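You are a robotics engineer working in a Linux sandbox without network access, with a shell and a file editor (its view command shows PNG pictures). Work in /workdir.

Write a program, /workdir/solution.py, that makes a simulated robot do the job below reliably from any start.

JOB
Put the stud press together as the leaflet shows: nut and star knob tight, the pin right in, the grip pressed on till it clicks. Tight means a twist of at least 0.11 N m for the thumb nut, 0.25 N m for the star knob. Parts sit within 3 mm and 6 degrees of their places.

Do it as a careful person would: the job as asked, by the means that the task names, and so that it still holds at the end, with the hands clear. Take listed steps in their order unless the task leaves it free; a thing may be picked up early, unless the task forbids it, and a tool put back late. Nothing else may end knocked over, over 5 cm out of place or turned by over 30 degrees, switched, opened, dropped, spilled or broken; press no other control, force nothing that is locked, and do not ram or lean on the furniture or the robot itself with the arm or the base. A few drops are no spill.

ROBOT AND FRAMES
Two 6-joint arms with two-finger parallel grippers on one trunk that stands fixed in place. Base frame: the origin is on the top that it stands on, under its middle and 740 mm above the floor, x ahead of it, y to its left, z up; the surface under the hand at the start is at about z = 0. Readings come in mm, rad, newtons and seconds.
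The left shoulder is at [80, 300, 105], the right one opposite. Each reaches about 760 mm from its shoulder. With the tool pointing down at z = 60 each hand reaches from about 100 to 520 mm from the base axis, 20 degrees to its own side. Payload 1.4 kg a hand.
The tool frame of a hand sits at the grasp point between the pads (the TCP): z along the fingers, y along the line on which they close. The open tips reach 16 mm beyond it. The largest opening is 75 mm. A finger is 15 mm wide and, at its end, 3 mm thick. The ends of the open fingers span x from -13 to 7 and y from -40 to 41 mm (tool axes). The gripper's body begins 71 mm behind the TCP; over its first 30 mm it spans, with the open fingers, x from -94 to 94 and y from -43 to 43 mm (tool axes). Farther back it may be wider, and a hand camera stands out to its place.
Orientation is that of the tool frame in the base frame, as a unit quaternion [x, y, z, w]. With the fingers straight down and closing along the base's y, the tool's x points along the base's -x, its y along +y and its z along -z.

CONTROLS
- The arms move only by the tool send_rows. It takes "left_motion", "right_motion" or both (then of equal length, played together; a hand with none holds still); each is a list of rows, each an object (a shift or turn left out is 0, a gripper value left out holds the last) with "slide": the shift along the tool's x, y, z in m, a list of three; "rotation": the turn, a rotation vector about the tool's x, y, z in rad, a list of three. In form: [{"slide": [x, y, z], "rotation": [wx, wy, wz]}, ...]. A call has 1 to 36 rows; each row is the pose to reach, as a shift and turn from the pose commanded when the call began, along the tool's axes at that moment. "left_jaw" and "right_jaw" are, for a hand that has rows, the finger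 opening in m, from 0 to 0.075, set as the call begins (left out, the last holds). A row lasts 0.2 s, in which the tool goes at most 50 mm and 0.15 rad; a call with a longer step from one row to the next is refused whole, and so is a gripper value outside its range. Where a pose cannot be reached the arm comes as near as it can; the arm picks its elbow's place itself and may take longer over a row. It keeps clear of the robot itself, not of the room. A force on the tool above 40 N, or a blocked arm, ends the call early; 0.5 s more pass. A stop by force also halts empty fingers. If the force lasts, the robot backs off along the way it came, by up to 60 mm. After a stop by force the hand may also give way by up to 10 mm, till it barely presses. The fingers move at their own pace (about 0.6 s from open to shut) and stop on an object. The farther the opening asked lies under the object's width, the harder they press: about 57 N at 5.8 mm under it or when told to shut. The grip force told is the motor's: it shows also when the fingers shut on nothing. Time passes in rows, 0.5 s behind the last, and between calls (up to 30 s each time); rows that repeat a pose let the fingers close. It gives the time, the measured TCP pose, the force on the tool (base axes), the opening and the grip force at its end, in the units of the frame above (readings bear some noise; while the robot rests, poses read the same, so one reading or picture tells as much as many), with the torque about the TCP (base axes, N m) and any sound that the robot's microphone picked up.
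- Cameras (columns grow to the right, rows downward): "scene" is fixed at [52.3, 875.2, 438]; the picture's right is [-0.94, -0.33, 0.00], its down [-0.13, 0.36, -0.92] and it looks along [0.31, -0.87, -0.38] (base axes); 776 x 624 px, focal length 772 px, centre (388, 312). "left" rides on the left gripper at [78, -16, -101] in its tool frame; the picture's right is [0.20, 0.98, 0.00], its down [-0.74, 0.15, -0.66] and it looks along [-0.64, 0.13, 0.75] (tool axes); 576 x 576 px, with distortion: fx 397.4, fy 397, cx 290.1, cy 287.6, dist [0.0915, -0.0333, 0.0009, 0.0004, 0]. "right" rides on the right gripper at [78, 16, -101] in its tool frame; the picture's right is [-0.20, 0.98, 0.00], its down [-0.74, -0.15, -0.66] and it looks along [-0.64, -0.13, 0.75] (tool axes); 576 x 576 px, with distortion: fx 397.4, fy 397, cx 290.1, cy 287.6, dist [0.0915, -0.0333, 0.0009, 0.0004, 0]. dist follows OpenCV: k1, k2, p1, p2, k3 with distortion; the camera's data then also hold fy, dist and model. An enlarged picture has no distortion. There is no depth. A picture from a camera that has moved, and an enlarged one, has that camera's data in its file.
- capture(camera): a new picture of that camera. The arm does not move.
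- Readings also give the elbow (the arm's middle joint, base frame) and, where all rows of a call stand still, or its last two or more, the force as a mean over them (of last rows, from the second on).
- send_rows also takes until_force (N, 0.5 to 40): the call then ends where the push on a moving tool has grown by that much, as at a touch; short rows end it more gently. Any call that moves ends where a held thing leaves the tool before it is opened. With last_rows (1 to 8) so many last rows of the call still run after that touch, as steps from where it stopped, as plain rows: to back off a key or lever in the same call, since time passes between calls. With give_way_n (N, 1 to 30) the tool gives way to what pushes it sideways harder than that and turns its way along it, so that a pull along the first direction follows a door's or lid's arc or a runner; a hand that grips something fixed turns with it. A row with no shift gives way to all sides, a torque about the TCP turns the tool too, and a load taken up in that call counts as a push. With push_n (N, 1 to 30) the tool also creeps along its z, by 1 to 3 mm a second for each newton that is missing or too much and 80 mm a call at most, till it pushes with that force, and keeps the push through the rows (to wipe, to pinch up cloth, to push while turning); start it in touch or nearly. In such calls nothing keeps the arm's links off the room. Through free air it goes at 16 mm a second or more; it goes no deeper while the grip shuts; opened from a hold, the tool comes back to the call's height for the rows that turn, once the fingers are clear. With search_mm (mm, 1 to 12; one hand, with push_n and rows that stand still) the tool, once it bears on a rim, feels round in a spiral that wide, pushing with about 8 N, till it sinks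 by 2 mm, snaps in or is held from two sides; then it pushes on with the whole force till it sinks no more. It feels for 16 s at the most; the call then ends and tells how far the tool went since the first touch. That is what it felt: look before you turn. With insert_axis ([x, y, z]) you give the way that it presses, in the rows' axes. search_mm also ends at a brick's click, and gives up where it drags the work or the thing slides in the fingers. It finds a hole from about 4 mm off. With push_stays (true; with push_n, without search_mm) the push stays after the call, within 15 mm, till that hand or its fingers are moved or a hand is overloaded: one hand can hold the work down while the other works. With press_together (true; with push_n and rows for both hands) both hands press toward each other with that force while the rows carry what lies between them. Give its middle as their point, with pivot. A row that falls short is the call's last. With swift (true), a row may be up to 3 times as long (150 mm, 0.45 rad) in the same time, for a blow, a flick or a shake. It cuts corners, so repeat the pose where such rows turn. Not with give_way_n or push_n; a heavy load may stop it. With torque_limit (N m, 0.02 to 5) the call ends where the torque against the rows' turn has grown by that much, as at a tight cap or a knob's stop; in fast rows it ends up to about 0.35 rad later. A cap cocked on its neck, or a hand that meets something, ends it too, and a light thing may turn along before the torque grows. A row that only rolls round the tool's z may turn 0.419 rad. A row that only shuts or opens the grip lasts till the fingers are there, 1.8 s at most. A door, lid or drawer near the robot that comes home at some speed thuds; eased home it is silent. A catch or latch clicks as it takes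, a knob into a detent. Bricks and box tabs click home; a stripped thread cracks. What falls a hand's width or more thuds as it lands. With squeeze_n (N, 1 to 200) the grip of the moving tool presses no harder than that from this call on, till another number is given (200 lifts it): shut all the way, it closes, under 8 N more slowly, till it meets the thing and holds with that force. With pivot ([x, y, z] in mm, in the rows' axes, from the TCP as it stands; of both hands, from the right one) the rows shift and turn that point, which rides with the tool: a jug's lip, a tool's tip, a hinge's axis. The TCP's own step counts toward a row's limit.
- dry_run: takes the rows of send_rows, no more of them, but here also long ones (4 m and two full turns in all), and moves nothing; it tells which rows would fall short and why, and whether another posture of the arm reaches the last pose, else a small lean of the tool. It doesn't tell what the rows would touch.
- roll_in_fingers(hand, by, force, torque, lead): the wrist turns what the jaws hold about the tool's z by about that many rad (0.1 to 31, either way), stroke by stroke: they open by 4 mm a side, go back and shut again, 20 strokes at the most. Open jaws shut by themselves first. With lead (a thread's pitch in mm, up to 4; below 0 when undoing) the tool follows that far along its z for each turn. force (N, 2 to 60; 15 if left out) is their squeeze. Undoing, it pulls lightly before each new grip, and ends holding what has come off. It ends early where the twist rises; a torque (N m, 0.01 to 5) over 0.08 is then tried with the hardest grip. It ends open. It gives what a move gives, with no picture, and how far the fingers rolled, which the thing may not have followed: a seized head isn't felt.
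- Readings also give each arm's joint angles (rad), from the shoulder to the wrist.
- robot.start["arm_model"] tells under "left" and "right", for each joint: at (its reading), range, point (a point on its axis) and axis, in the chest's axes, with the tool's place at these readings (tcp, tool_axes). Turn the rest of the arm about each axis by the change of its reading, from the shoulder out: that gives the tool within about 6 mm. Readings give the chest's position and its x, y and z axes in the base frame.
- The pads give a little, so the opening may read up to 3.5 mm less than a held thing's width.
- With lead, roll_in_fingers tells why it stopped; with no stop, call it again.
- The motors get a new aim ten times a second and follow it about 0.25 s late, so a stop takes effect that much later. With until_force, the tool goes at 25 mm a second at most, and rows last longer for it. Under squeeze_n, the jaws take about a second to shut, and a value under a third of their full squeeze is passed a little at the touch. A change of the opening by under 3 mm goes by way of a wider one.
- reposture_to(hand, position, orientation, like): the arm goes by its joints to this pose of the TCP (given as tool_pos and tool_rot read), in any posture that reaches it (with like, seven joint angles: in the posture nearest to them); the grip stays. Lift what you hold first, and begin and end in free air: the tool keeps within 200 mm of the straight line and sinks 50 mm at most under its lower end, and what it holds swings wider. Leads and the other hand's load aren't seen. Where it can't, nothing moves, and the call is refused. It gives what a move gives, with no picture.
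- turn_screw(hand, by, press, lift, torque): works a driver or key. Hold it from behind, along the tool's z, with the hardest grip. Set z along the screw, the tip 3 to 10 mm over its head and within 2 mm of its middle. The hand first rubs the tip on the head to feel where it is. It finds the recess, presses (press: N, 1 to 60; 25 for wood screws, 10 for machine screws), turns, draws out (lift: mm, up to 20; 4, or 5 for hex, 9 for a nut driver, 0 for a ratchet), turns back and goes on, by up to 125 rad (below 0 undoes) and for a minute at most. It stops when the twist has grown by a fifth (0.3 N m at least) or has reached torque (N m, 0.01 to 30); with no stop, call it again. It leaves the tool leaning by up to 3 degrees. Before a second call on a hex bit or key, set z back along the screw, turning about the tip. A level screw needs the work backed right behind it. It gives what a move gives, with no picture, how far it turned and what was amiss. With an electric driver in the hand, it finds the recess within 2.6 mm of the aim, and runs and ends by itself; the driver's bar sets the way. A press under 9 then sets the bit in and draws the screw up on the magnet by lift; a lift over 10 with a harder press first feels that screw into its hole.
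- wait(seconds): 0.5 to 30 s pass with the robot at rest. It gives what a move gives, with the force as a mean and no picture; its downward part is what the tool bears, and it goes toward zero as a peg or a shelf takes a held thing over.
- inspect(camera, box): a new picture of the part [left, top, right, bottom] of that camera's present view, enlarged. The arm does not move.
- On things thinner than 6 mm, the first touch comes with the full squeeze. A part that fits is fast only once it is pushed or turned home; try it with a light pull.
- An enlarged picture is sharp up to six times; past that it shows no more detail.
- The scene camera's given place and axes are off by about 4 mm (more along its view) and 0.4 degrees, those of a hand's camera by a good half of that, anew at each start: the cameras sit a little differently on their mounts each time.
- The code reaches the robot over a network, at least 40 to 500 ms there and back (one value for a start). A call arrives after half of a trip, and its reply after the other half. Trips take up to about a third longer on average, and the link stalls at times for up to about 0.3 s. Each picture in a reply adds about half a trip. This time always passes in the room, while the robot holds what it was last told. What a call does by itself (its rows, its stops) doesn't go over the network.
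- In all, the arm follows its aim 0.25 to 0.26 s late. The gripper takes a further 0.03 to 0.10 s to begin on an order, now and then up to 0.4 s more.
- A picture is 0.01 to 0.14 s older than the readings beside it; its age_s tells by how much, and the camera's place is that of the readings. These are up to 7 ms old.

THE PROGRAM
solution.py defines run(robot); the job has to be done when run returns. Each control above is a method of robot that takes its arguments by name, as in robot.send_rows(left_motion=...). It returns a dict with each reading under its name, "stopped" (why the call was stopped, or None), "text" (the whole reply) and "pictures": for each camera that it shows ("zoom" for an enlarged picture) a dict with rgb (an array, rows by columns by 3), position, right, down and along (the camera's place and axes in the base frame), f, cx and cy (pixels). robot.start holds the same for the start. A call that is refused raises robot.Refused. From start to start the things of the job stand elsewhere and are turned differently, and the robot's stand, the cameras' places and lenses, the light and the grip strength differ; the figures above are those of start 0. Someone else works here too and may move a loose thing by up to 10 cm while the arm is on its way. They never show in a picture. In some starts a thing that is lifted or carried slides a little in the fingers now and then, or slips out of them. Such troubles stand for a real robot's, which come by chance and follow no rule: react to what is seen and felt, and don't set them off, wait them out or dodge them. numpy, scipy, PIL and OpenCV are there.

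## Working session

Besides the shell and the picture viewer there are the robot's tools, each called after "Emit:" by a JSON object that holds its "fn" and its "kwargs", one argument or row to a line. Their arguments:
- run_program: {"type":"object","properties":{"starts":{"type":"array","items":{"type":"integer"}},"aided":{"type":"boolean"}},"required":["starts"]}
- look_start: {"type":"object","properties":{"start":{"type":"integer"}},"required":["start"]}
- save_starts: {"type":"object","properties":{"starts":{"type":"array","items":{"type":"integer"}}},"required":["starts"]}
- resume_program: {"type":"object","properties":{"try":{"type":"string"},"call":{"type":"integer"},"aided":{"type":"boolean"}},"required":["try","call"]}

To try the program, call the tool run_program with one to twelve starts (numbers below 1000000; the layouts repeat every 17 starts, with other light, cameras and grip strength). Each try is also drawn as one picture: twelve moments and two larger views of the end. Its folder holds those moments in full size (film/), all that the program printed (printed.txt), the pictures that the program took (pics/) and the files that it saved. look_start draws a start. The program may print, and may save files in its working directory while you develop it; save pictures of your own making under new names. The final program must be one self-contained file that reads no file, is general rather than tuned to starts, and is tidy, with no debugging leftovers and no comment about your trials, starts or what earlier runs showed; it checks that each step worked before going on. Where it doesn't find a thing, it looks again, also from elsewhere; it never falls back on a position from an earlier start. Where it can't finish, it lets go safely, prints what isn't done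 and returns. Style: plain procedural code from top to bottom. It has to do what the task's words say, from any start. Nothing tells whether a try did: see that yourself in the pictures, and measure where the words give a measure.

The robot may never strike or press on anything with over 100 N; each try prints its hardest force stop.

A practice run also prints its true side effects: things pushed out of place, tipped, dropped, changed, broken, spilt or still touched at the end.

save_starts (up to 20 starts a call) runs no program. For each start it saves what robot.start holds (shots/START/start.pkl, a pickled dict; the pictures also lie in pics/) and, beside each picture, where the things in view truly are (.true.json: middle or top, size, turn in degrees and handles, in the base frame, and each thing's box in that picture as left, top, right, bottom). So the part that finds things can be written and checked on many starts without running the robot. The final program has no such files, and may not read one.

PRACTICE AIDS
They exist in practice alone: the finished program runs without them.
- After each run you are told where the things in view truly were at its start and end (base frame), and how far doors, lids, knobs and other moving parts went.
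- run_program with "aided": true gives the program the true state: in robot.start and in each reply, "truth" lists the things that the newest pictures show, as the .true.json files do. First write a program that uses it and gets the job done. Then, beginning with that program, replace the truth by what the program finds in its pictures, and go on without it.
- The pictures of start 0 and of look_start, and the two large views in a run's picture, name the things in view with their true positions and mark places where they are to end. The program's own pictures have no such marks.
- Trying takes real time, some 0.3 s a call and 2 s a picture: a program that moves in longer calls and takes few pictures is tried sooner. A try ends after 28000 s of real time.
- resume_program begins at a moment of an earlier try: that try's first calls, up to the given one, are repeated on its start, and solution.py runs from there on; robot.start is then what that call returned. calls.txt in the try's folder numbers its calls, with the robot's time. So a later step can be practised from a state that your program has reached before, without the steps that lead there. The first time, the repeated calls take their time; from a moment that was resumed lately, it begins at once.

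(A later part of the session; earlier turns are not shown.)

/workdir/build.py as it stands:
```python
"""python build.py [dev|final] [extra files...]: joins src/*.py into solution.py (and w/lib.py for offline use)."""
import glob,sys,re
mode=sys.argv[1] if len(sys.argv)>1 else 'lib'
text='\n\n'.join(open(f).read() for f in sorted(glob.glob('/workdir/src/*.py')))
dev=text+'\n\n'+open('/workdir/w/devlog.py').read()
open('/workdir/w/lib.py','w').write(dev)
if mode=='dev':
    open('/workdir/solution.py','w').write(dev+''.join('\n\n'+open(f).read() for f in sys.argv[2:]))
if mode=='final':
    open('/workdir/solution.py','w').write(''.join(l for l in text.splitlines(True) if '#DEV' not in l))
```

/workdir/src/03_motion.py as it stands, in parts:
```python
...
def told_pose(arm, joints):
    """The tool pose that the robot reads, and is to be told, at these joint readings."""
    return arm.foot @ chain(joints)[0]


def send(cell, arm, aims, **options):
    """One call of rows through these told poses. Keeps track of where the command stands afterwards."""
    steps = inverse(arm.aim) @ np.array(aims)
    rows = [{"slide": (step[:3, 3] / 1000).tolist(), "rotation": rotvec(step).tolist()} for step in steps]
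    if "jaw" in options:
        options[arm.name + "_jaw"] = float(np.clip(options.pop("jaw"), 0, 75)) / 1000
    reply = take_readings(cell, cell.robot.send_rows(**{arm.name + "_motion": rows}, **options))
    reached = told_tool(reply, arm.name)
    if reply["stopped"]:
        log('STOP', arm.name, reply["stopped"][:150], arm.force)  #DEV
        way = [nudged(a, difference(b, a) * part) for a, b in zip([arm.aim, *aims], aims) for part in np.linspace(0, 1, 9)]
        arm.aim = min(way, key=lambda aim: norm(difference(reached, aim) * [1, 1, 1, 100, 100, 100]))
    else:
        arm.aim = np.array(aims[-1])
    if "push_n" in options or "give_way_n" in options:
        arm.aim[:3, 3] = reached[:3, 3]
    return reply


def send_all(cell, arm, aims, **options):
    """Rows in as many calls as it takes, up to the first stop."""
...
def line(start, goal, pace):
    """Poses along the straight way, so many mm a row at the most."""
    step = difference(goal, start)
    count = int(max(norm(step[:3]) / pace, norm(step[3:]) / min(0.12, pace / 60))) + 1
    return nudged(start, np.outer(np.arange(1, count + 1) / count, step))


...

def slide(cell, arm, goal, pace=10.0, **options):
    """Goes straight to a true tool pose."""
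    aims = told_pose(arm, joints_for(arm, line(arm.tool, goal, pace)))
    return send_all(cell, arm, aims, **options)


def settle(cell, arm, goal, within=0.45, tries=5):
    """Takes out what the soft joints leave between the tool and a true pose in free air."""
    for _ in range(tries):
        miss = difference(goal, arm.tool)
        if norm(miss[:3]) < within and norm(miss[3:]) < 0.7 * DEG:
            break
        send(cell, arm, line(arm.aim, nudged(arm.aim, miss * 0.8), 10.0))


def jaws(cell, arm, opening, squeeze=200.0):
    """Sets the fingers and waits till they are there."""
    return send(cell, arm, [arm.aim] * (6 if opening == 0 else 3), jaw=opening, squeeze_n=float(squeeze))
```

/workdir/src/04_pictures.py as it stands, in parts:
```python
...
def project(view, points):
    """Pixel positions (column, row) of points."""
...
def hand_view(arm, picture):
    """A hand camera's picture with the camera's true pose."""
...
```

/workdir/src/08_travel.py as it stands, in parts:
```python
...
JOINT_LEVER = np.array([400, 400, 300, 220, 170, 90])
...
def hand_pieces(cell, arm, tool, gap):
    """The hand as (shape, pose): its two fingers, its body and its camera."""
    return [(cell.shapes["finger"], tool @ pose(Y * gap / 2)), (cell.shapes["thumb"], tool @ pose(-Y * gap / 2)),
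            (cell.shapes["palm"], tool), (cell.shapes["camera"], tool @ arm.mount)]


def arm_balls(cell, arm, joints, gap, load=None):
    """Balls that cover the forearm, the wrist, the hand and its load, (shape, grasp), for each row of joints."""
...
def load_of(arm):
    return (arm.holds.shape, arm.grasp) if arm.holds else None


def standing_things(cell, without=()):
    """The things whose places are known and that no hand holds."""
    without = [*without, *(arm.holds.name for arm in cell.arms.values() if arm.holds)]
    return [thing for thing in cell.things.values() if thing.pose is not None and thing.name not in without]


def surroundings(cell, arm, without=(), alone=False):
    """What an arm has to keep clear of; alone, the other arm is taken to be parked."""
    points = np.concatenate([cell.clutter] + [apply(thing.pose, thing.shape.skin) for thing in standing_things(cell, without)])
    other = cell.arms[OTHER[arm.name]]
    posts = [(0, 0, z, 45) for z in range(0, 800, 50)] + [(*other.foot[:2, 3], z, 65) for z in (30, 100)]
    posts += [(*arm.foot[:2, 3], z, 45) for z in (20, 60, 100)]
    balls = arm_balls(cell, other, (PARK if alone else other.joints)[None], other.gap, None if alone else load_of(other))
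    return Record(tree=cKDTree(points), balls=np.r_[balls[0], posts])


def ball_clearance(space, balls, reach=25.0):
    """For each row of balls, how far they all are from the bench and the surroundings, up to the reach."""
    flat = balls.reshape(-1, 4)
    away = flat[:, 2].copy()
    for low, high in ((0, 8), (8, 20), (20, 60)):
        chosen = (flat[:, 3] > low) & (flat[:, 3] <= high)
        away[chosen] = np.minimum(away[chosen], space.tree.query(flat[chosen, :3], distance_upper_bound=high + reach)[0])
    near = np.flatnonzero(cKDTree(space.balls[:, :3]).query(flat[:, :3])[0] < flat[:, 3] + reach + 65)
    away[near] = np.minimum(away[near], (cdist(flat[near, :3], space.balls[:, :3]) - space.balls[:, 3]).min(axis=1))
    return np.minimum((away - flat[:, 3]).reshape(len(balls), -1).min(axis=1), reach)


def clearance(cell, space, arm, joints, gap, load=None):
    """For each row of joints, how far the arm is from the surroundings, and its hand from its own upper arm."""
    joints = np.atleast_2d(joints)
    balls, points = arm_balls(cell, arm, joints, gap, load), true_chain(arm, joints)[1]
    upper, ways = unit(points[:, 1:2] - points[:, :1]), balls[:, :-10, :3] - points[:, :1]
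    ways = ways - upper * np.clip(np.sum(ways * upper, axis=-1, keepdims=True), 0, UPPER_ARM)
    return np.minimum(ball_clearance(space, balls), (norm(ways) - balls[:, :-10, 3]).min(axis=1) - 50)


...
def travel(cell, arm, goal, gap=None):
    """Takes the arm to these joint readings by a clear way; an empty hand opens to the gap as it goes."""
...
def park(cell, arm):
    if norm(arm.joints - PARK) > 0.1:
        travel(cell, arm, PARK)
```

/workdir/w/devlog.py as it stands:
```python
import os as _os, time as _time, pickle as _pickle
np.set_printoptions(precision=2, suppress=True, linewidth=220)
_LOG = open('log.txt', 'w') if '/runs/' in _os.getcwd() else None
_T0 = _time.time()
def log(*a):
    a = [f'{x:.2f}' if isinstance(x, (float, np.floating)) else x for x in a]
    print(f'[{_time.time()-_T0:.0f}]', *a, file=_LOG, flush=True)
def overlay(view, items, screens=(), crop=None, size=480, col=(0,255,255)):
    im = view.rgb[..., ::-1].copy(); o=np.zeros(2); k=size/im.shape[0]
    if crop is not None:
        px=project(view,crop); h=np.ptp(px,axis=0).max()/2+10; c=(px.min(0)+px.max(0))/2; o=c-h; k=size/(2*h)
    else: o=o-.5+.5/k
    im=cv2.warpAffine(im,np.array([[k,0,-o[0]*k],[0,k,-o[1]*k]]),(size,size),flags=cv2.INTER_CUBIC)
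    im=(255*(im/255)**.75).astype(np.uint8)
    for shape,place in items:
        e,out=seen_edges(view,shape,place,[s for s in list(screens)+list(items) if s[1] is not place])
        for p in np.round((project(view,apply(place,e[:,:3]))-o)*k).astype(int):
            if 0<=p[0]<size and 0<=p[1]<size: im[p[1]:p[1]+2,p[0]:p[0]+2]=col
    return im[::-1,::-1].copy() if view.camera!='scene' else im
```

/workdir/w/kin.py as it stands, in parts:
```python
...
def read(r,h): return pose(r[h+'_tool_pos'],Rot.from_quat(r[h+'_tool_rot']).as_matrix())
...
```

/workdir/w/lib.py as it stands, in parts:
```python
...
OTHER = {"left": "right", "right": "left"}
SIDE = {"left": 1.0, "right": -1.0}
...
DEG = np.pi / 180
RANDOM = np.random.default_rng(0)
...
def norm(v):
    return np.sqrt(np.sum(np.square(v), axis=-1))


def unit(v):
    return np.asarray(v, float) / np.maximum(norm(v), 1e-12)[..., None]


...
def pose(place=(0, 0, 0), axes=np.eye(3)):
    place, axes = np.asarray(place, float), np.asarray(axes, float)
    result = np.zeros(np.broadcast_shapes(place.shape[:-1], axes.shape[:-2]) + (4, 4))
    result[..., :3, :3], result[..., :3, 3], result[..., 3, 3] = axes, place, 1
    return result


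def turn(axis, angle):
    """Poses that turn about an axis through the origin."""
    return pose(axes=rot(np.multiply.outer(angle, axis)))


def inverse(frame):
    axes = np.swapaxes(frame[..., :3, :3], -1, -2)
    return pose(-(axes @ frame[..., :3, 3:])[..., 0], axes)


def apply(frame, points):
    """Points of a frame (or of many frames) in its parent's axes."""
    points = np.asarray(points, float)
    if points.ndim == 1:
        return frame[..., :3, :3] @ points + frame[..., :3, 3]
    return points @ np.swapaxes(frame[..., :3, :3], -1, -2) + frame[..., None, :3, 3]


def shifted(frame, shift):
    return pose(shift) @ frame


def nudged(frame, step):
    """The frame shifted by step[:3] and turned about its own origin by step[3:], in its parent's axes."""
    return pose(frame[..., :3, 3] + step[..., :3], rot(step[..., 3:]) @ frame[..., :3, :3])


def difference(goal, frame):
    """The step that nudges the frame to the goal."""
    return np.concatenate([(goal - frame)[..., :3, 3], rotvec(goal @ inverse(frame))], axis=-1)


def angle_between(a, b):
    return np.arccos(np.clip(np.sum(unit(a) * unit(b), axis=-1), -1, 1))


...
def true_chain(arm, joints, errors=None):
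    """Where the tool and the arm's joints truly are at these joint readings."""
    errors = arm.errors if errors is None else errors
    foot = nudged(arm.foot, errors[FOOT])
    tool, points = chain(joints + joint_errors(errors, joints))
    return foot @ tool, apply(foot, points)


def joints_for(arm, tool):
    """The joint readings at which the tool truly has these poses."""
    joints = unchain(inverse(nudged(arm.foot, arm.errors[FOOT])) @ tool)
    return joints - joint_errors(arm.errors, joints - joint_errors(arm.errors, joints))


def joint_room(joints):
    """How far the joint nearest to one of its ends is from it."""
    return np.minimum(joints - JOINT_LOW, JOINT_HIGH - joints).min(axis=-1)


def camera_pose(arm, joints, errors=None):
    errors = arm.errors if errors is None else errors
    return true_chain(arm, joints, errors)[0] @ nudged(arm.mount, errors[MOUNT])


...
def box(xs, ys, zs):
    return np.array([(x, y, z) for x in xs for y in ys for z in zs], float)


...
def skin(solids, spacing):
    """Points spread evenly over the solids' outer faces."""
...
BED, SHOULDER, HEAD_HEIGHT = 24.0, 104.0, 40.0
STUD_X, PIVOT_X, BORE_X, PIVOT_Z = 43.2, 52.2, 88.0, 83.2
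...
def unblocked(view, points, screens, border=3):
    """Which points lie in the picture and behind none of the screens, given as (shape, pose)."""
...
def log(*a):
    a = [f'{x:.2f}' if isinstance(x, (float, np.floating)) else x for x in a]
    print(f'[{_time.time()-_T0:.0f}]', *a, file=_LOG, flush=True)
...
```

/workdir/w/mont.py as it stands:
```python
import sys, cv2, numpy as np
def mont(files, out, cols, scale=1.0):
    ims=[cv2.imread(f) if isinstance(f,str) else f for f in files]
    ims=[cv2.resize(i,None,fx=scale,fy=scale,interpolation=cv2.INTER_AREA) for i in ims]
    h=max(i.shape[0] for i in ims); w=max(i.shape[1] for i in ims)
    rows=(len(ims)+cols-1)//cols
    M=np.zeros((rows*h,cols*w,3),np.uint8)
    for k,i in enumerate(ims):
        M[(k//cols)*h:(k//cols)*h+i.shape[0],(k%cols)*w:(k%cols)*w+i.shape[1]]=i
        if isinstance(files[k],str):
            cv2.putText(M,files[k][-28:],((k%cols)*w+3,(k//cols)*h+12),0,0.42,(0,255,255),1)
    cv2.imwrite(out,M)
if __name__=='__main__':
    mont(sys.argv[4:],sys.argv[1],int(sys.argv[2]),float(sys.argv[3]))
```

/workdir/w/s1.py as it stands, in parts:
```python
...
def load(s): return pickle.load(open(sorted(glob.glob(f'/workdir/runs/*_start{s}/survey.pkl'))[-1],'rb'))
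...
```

```bash
cd /workdir && grep -A14 "start 6" w/o1.txt | grep knob; python3 - <<'E'
p='/workdir/src/08_travel.py'; s=open(p).read()
s=s.replace('''    return [(cell.shapes["finger"], tool @ pose(Y * gap / 2)), (cell.shapes["thumb"], tool @ pose(-Y * gap / 2)),''','''    half = np.multiply.outer(gap, Y / 2)
    return [(cell.shapes["finger"], tool @ pose(half)), (cell.shapes["thumb"], tool @ pose(-half)),''')
a=s.index("def ball_clearance"); b=s.index("def clearance")
s=s[:a]+'''def ball_clearance(space, balls, reach=22.0):
    """For each row of balls, how far they all are from the bench and the surroundings, up to the reach."""
    radii = balls[0, :, 3]
    result = np.minimum((balls[..., 2] - radii).min(axis=1), reach)
    for low, high in ((20, 60), (8, 20), (0, 8)):
        rows, columns = np.nonzero((result > -8)[:, None] & (radii > low) & (radii <= high))
        away = space.tree.query(balls[rows, columns, :3], distance_upper_bound=high + reach)[0]
        for radius, tree in space.balls:
            away = np.minimum(away, tree.query(balls[rows, columns, :3], distance_upper_bound=radius + high + reach)[0] - radius)
        np.minimum.at(result, rows, away - radii[columns])
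    return result


'''+s[b:]
s=s.replace('''    return Record(tree=cKDTree(points), balls=np.r_[balls[0], posts])
''','''    return new_space(points, np.r_[balls[0], posts])
''').replace('''def surroundings(''','''def new_space(points, balls):
    """Points and balls to keep clear of, the balls sorted by size."""
    sizes = np.digitize(balls[:, 3], [5, 12, 22, 38, 50])
    return Record(tree=cKDTree(points),
                  balls=[(balls[sizes == size, 3].max(), cKDTree(balls[sizes == size, :3])) for size in np.unique(sizes)])


def surroundings(''')
open(p,'w').write(s)

p='/workdir/src/03_motion.py'; s=open(p).read()
a=s.index("def slide"); 
s=s[:a]+'''def slide(cell, arm, goal, pace=10.0, **options):
    """Goes straight to a true tool pose."""
    aims = told_pose(arm, joints_for(arm, line(arm.tool, goal, pace)))
    return send_all(cell, arm, [*aims, aims[-1], aims[-1]], **options)


def nudge(cell, arm, step, pace=3.0, **options):
    """Moves the command by a step (see nudged) from where it stands."""
    aims = line(arm.aim, nudged(arm.aim, step), pace)
    return send_all(cell, arm, [*aims, aims[-1], aims[-1]], **options)


def settle(cell, arm, goal, within=0.4, tries=5):
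    """Takes out what the soft joints leave between the tool and a true pose in free air."""
    for _ in range(tries):
        miss = difference(goal, arm.tool)
        log('  settle', miss[:3], miss[3:] / DEG)  #DEV
        if norm(miss[:3]) < within and norm(miss[3:]) < 0.7 * DEG:
            break
        nudge(cell, arm, 0.8 * miss)


def jaws(cell, arm, opening, squeeze=200.0):
    """Sets the fingers and waits till they are there."""
    return send(cell, arm, [arm.aim] * (6 if opening == 0 else 3), jaw=opening, squeeze_n=float(squeeze))
'''
s=s.replace('''    if "push_n" in options or "give_way_n" in options:
        arm.aim[:3, 3] = reached[:3, 3]
''','''    if "out of reach" in reply["text"]:
        log('SHORT', reply["text"][reply["text"].index("out of reach"):][:200])  #DEV
        arm.aim = reached
    if "push_n" in options or "give_way_n" in options:
        arm.aim[:3, 3] = reached[:3, 3]
''')
open(p,'w').write(s)
E
cat > src/10_looking.py <<'E'
# ---------------------------------------------------------------- looking

# Postures of the left arm, in degrees, that look over its half of the bench from high above anything on it.
SURVEY = np.array([
    (17, -52, 101, 95, 27, -49), (46, 2, 85, 84, 46, -111), (26, -8, 87, 97, 34, -113), (-29, 26, 59, 87, 56, -96),
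    (-43, -14, 93, 95, 48, -49), (-41, 4, 79, 94, 54, -5), (-57, -13, 80, 97, 9, -45), (-36, -23, 92, 97, -18, -110),
    (-6, -17, 84, 97, -5, -112), (-50, -6, 99, 29, 14, -113), (-45, 34, 22, 94, 12, -45), (-47, 7, 66, 96, -19, 21),
    (-74, 4, 82, 97, -46, 100), (-46, 33, 27, 97, -6, 101), (-16, 5, 68, 97, -1, 110), (28, -27, 93, 97, 6, 104),
    (-14, -25, 102, 86, -31, 109), (-91, -44, 102, 92, -24, 93)]) * DEG


def look(cell, arm, points=None):
    """A picture from a hand's camera; with points, enlarged round them."""
    if points is None:
        picture = cell.robot.capture(camera=arm.name)["pictures"][arm.name]
    else:
        lens = cell.lenses[arm.name]
        lens.pose = camera_pose(arm, arm.joints)
        pixels, size = project(lens, points), lens.rgb.shape[0]
        half = np.clip(np.ptp(pixels, axis=0).max() / 2 + 18, size / 12, size / 2)
        middle = np.clip((pixels.min(axis=0) + pixels.max(axis=0)) / 2, half, size - half)
        corners = [int(round(v)) for v in (*(middle - half), *(middle + half))]
        picture = cell.robot.inspect(camera=arm.name, box=corners)["pictures"]["zoom"]
    view = hand_view(arm, picture)
    arm.joints, arm.tool = view.joints, true_chain(arm, view.joints)[0]
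    if arm.holds:
        arm.holds.pose = arm.tool @ arm.grasp
    other = cell.arms[OTHER[arm.name]]
    view.screens = hand_pieces(cell, arm, arm.tool, arm.gap)[:3] + hand_pieces(cell, other, other.tool, other.gap)
    return view


def viewpoint(cell, arm, points, screens, dislike):
    """Joint readings from which a hand's camera sees the points, or None. dislike rates the directions to the camera."""
    count, middle = 20000, points.mean(axis=0)
    away = RANDOM.uniform(175, 330, count) + 2 * norm(points - middle).max()
    spots = apply(arm.mount, unit(RANDOM.uniform([-0.3, -0.45, 1], [0.3, -0.3, 1], (count, 3))) * away[:, None])
    axes = Rotation.random(count, RANDOM).as_matrix()
    tools = pose(middle - (axes @ spots[..., None])[..., 0], axes)
    joints = joints_for(arm, tools)
    costs = dislike(unit((tools @ arm.mount)[:, :3, 3] - middle)) + away / 500 + norm((joints - arm.joints) * JOINT_LEVER) / 2500
    order = [k for k in np.argsort(costs) if joint_room(joints[k]) > 0.08]
    space, lens, other = surroundings(cell, arm), cell.lenses[arm.name], cell.arms[OTHER[arm.name]]
    links = arm_balls(cell, other, other.joints[None], other.gap)[0, -10:]
    screens, best = screens + hand_pieces(cell, other, other.tool, other.gap), (np.inf, None)
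    for k in order[:700]:
        if costs[k] > best[0]:
            break
        if clearance(cell, space, arm, joints[k], arm.gap, load_of(arm))[0] < 20:
            continue
        lens.pose = tools[k] @ arm.mount
        if (cdist(np.linspace(lens.pose[:3, 3], middle, 12), links[:, :3]) > links[:, 3]).all():
            seen = unblocked(lens, points, screens + hand_pieces(cell, arm, tools[k], arm.gap)[:3]).mean()
            if seen > 0.15 and costs[k] + 2 * (1 - seen) < best[0]:
                best = (costs[k] + 2 * (1 - seen), joints[k])
    return best[1]


def unlike(views, place):
    """A rating of directions that favours looking at a place from another side than these views did."""
    taken = [unit(view.pose[:3, 3] - place) for view in views]
    return lambda ways: sum(1.5 * (ways @ way) ** 2 for way in taken) + abs(ways[:, 2] - 0.6)


def nearer_first(cell, place):
    return sorted(cell.arms.values(), key=lambda arm: norm(arm.foot[:3, 3] - place))


def look_round(cell, points, count, screens, enlarge=True, dislike=None):
    """Up to so many pictures of the points from different sides, by whichever free hand can take them."""
    views, middle = [], points.mean(axis=0)
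    for arm in nearer_first(cell, middle):
        while len(views) < count and not arm.holds:
            joints = viewpoint(cell, arm, points, screens, dislike if dislike and not views else unlike(views, middle))
            if joints is None:
                break
            travel(cell, arm, joints)
            views.append(look(cell, arm, points if enlarge else None))
    return views


def screens_for(cell, thing):
    return [(other.shape, other.pose) for other in standing_things(cell, [thing.name])]


def sample_points(thing, place):
    """A few points on a thing's upper surfaces."""
    points = apply(place, thing.shape.skin[::len(thing.shape.skin) // 60])
    return points[points[:, 2] > np.percentile(points[:, 2], 35)]


def survey(cell):
    """Pictures of the whole bench from both hands."""
    views = []
    for arm in cell.arms.values():
        side = SIDE[arm.name]
        for joints in SURVEY * [side, 1, 1, 1, side, side]:
            if not arm.holds and clearance(cell, surroundings(cell, arm), arm, joints, arm.gap)[0] > 18:
                travel(cell, arm, joints, 4.0)
                views.append(look(cell, arm))
        park(cell, arm)
    return views
E
cat > src/11_planning.py <<'E'
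# ---------------------------------------------------------------- the steps, and choosing grasps for them

LEVER_SEAT = pose([PIVOT_X, 0, SHOULDER + PIVOT_Z]) @ turn(Y, -10.5 * DEG)


def new_step(title, seat, way, depth):
    """A part's place in the press, the way out of it, and how far along that way it first meets the press."""
    return Record(title=title, seat=seat, way=way, depth=depth)


STEPS = {
    "die": new_step("the lower die in the base", pose([BORE_X, 0, BED - 10]), Z, 10),
    "guide": new_step("the edge guide on its stud", pose([STUD_X, 0, BED]), Z, 13),
    "nut": new_step("the thumb nut tight", pose([STUD_X, 0, BED + 4]), Z, 9),
    "head": new_step("the head on the column", pose([0, 0, SHOULDER]), Z, 39.5),
    "knob": new_step("the star knob tight", pose([0, 0, SHOULDER + HEAD_HEIGHT]), Z, 11),
    "spring": new_step("the spring over the bore", pose([BORE_X, 0, SHOULDER + HEAD_HEIGHT]), Z, 0),
    "ram": new_step("the ram through the spring", pose([BORE_X, 0, SHOULDER + HEAD_HEIGHT - 74]), Z, 100),
    "lever": new_step("the lever in its fork", LEVER_SEAT, Z, 24),
    "pin": new_step("the pin right in", pose([PIVOT_X, 18.5, SHOULDER + PIVOT_Z]) @ turn(X, np.pi / 2), -Y, 31),
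    "grip": new_step("the grip clicked on", LEVER_SEAT @ pose([124.5, 0, 0]) @ turn(Y, np.pi / 2), LEVER_SEAT[:3, 0], 35.5),
}
HOVER, BACK, SPARE = 16.0, 36.0, 14.0


def seat_of(cell, thing):
    """A part's place and the way out of it, in the base frame."""
    press, step = cell.things["base"].pose, STEPS[thing.name]
    return press @ step.seat, press[:3, :3] @ step.way


def lift_for(cell, thing):
    """The shift that frees a lying part of its holder and its neighbours."""
    low, block = apply(thing.pose, thing.shape.corners)[:, 2].min(), cell.things["block"].pose
    by_block = block is not None and norm((block - thing.pose)[:2, 3]) < 90
    return Z * (50 - low if by_block else 30)


def handling_costs(cell, arm, space, tools, widths, lead):
    """What it costs to take or leave a part with each of these tool poses; infinite where it can't be done.

    The open hand comes and goes along its own axis, the shut one along the lead.
    """
    flat, gaps = tools.reshape(-1, 4, 4), np.minimum(np.broadcast_to(widths, tools.shape[:-2]).ravel() + SPARE, 75)
    costs, left = np.full(len(flat), np.inf), np.flatnonzero(apply(flat, box((-94, 8), (-43, 43), [-70]))[..., 2].min(axis=1) > 8)
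    room, free = np.full(len(flat), np.inf), np.full(len(flat), np.inf)
    stages = [flat, flat @ pose(-BACK * Z), shifted(flat, lead)]
    for stage in stages:
        room[left] = np.minimum(room[left], joint_room(joints_for(arm, stage[left])))
        left = left[room[left] > 0.07]
    for stage, extra in zip(stages, (0, 2, 1)):
        for first in range(0, len(left), 500):
            rows = left[first:first + 500]
            free[rows] = np.minimum(free[rows], clearance(cell, space, arm, joints_for(arm, stage[rows]), gaps[rows]) - extra)
        left = left[free[left] > -0.3]
    costs[left] = 0.25 * np.maximum(6 - free[left], 0) + 5 * np.maximum(0.25 - room[left], 0)
    return costs.reshape(tools.shape[:-2])


def grasp_tools(thing, places, grasps):
    """Tool poses for each of the part's poses, each grasp and each of the turns that leave the part the same."""
    return places[:, None, None] @ thing.turns @ inverse(grasps.poses)[:, None]


def seat_costs(cell, arm, thing, grasps):
    """For each grasp and turn, the cost of fitting the part with it."""
    seat, way = seat_of(cell, thing)
    tools = grasp_tools(thing, seat[None], grasps)[0]
    space = surroundings(cell, arm, [thing.name], alone=True)
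    costs = handling_costs(cell, arm, space, tools, grasps.widths[:, None], way * (STEPS[thing.name].depth + HOVER))
    return costs + grasps.costs[:, None] + 0.8 * angle_between(tools[..., :3, 2], -way) ** 2


def pick_costs(cell, arm, thing):
    """For each grasp and turn, the cost of picking the part up where it lies, and the tool poses."""
    tools = grasp_tools(thing, thing.pose[None], thing.grasps)[0]
    space = surroundings(cell, arm, [thing.name], alone=True)
    costs = handling_costs(cell, arm, space, tools, thing.grasps.widths[:, None], lift_for(cell, thing))
    return costs + 4 * tools[..., 2, 1] ** 2 + 0.3 * angle_between(tools[..., :3, 2], -Z) ** 2, tools
E
python3 build.py; cd w; cat > p1.py <<'E'
import os; os.environ['OPENBLAS_NUM_THREADS']='1'
from s1 import *
for s in map(int,sys.argv[1:]):
    cell=pickle.load(open(f'cell{s}.pkl','rb')); print('layout',s); t0=time.time()
    for n in STEPS:
        t=cell.things[n]; out=[]
        for a in cell.arms.values():
            sc=seat_costs(cell,a,t,t.grasps); pc,_=pick_costs(cell,a,t); tot=sc.min(1)+pc.min(1); k=tot.argmin() if np.isfinite(tot.min()) else sc.min(1).argmin()
            T=grasp_tools(t,seat_of(cell,t)[0][None],t.grasps)[0][k,sc[k].argmin()]
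            out.append(f'{a.name[0]} {tot[k]:.1f} (pick {pc.min():.1f} seat {sc.min():.1f}) w{t.grasps.widths[k]:.0f} z{T[:3,2].round(1)}')
        print(' ',n,*out); t.pose=seat_of(cell,t)[0]
    print(time.time()-t0)
E
python3 p1.py 0 6 > o1.txt 2>&1 & python3 p1.py 3 > o2.txt 2>&1; wait; cat o1.txt o2.txt
```

```text
[153] hunt knob (0.52, 83, -58, 15, -0.0) (0.51, 84, -58, 16, 0.0) (0.5, 83, -58, 15, 0.3)
[174] hunt knob (0.52, 83, -58, 15, -0.0) (0.52, 84, -58, 16, 0.0) (0.5, 85, -59, 16, -0.0)
layout 0
  die l 3.1 (pick 1.2 seat 1.9) w20 z[ 0. -0. -1.] r inf (pick inf seat 2.0) w20 z[ 0. -0. -1.]
  guide l 1.7 (pick 0.0 seat 1.7) w4 z[ 0. -0. -1.] r inf (pick inf seat 1.8) w4 z[ 0.3 -0.  -1. ]
  nut l 0.7 (pick 0.0 seat 0.7) w20 z[ 0. -0. -1.] r 2.4 (pick 1.2 seat 1.2) w20 z[ 0.   0.7 -0.7]
  head l 0.7 (pick 0.1 seat 0.5) w25 z[-0.  -0.7 -0.7] r inf (pick 0.1 seat 0.5) w25 z[ 0.   0.7 -0.7]
  knob l 1.0 (pick 0.0 seat 0.4) w37 z[ 0.2 -0.5 -0.9] r inf (pick 0.0 seat 2.3) w37 z[ 0.7 -0.  -0.7]
  spring l 2.9 (pick 0.0 seat 2.6) w18 z[ 0.5  0.1 -0.9] r inf (pick inf seat 0.9) w18 z[ 0.   0.5 -0.9]
  ram l 2.7 (pick 0.0 seat 2.4) w23 z[-0.  -0.7 -0.7] r 2.1 (pick 0.5 seat 0.5) w23 z[ 0.3  0.9 -0.3]
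  lever l inf (pick 0.4 seat 0.5) w8 z[-0.  -0.7 -0.8] r inf (pick 0.2 seat 0.6) w8 z[ 0.   0.6 -0.8]
  pin l 1.7 (pick 0.0 seat 1.7) w15 z[ 1.  -0.  -0.3] r 5.1 (pick 0.1 seat 1.8) w15 z[ 0.5  0.2 -0.8]
  grip l inf (pick 0.1 seat 2.1) w21 z[ 0.9 -0.1 -0.5] r 2.6 (pick 0.0 seat 0.2) w21 z[ 0.7 -0.1 -0.7]
9.404261350631714
layout 6
  die l 3.3 (pick 1.3 seat 2.0) w20 z[ 0.3 -0.  -1. ] r 3.4 (pick 1.3 seat 1.9) w20 z[-0.1  0.5 -0.9]
  guide l inf (pick 0.9 seat 1.8) w4 z[ 0.3 -0.  -1. ] r 2.1 (pick 0.3 seat 1.7) w4 z[ 0.3 -0.  -1. ]
  nut l 1.6 (pick 0.0 seat 1.6) w20 z[ 0. -0. -1.] r inf (pick 0.5 seat 1.2) w20 z[ 0.   0.7 -0.7]
  head l inf (pick inf seat 0.3) w25 z[-0.  -0.5 -0.9] r 0.9 (pick 0.0 seat 0.2) w25 z[ 0.   0.5 -0.9]
  knob l 3.9 (pick 1.9 seat 0.4) w37 z[ 0.3 -0.9 -0.3] r inf (pick 2.0 seat 0.5) w37 z[ 0.1  0.2 -1. ]
  spring l inf (pick 0.9 seat inf) w18 z[ 1. -0.  0.] r inf (pick 1.4 seat 0.9) w18 z[ 0.   0.5 -0.9]
  ram l 2.1 (pick 0.0 seat 1.9) w23 z[-0.  -0.7 -0.7] r 0.7 (pick 0.1 seat 0.5) w23 z[ 0.2  0.7 -0.7]
  lever l inf (pick inf seat 0.5) w8 z[-0.  -0.6 -0.8] r inf (pick 0.1 seat 1.2) w8 z[ 0.   0.6 -0.8]
  pin l inf (pick 0.0 seat 2.9) w15 z[ 0.5 -0.2 -0.8] r inf (pick 0.0 seat 2.6) w15 z[ 0.7  0.3 -0.6]
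  grip l inf (pick inf seat inf) w21 z[ 1. -0.  0.] r 1.7 (pick 0.0 seat 1.0) w21 z[ 0.7  0.1 -0.7]
6.647059202194214
layout 3
  die l 3.6 (pick 1.2 seat 2.0) w20 z[ 0.1 -0.2 -1. ] r 3.4 (pick 1.3 seat 1.9) w20 z[ 0.1 -0.2 -1. ]
  guide l 2.4 (pick 0.0 seat 2.0) w4 z[ 0.5 -0.  -0.9] r 1.8 (pick 0.1 seat 1.7) w4 z[ 0. -0. -1.]
  nut l inf (pick 0.0 seat inf) w20 z[1. 0. 0.] r 1.2 (pick 0.0 seat 1.2) w20 z[ 0. -0. -1.]
  head l inf (pick 0.0 seat 0.5) w25 z[ 0.  -0.7 -0.7] r 2.1 (pick 0.0 seat 0.5) w36 z[-0.   0.5 -0.9]
  knob l 5.0 (pick 1.4 seat 0.4) w37 z[ 0.3 -1.   0. ] r inf (pick 1.4 seat 0.9) w37 z[ 0.1  0.2 -1. ]
  spring l inf (pick 0.0 seat inf) w18 z[1. 0. 0.] r 1.4 (pick 0.2 seat 1.1) w18 z[ 0.2  0.7 -0.7]
  ram l 2.8 (pick 0.0 seat 2.4) w23 z[ 0.  -0.9 -0.5] r 1.3 (pick 0.1 seat 1.1) w23 z[ 0.2  0.7 -0.7]
  lever l inf (pick inf seat 1.1) w8 z[ 0.  -0.8 -0.6] r inf (pick 0.2 seat 2.3) w16 z[ 0.7  0.7 -0.1]
  pin l 4.0 (pick 1.2 seat 2.4) w15 z[ 0.7 -0.2 -0.7] r 3.9 (pick 1.1 seat 1.9) w15 z[ 0.7  0.  -0.7]
  grip l inf (pick 2.8 seat inf) w21 z[1. 0. 0.] r 1.6 (pick 0.0 seat 1.0) w21 z[ 0.7  0.1 -0.7]
7.557532787322998
```

```bash
cd /workdir && ls . w src 2>/dev/null | head -120 && cat build.py && wc -l src/* 2>/dev/null
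```

```text
.:
build.py
pics
runs
shots
solution.py
src
start0
w

src:
01_geometry.py
02_arm.py
03_motion.py
04_pictures.py
05_shapes.py
06_parts.py
07_fitting.py
08_travel.py
09_finding.py
10_looking.py
11_planning.py

w:
GT.pkl
P11.pkl
SH.pkl
__pycache__
a1.py
a2.py
a3.py
a4.py
a5.py
a6.py
a7.py
ba.py
ba11.pkl
big.png
cell0.pkl
cell10.pkl
cell12.pkl
cell2.pkl
cell3.pkl
cell4.pkl
cell6.pkl
cell7.pkl
cell8.pkl
close11.pkl
d_base.png
d_die.png
d_grip.png
d_guide.png
d_head.png
d_knob.png
d_lever.png
d_nut.png
d_pin.png
d_ram.png
d_spring.png
devlog.py
dims.py
exp_close.py
exp_survey.py
f1.py
g1.py
g2.py
g3.py
kin.py
leaf.png
leaflet_keep.png
lib.py
m.png
m2.png
mont.py
o1.txt
o2.txt
p1.py
r1.py
rect.py
reg.py
s1.py
s2.py
s3.py
sv.py
t.py
v0.png
v1.py
v10.png
v12.png
v2.png
v3.png
v4.png
v6.png
v7.png
v8.png
"""python build.py [dev|final] [extra files...]: joins src/*.py into solution.py (and w/lib.py for offline use)."""
import glob,sys,re
mode=sys.argv[1] if len(sys.argv)>1 else 'lib'
text='\n\n'.join(open(f).read() for f in sorted(glob.glob('/workdir/src/*.py')))
dev=text+'\n\n'+open('/workdir/w/devlog.py').read()
open('/workdir/w/lib.py','w').write(dev)
if mode=='dev':
    open('/workdir/solution.py','w').write(dev+''.join('\n\n'+open(f).read() for f in sys.argv[2:]))
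if mode=='final':
    open('/workdir/solution.py','w').write(''.join(l for l in text.splitlines(True) if '#DEV' not in l))
   89 src/01_geometry.py
  121 src/02_arm.py
   90 src/03_motion.py
  199 src/04_pictures.py
  124 src/05_shapes.py
  144 src/06_parts.py
  111 src/07_fitting.py
  134 src/08_travel.py
  207 src/09_finding.py
  102 src/10_looking.py
   79 src/11_planning.py
 1400 total
```

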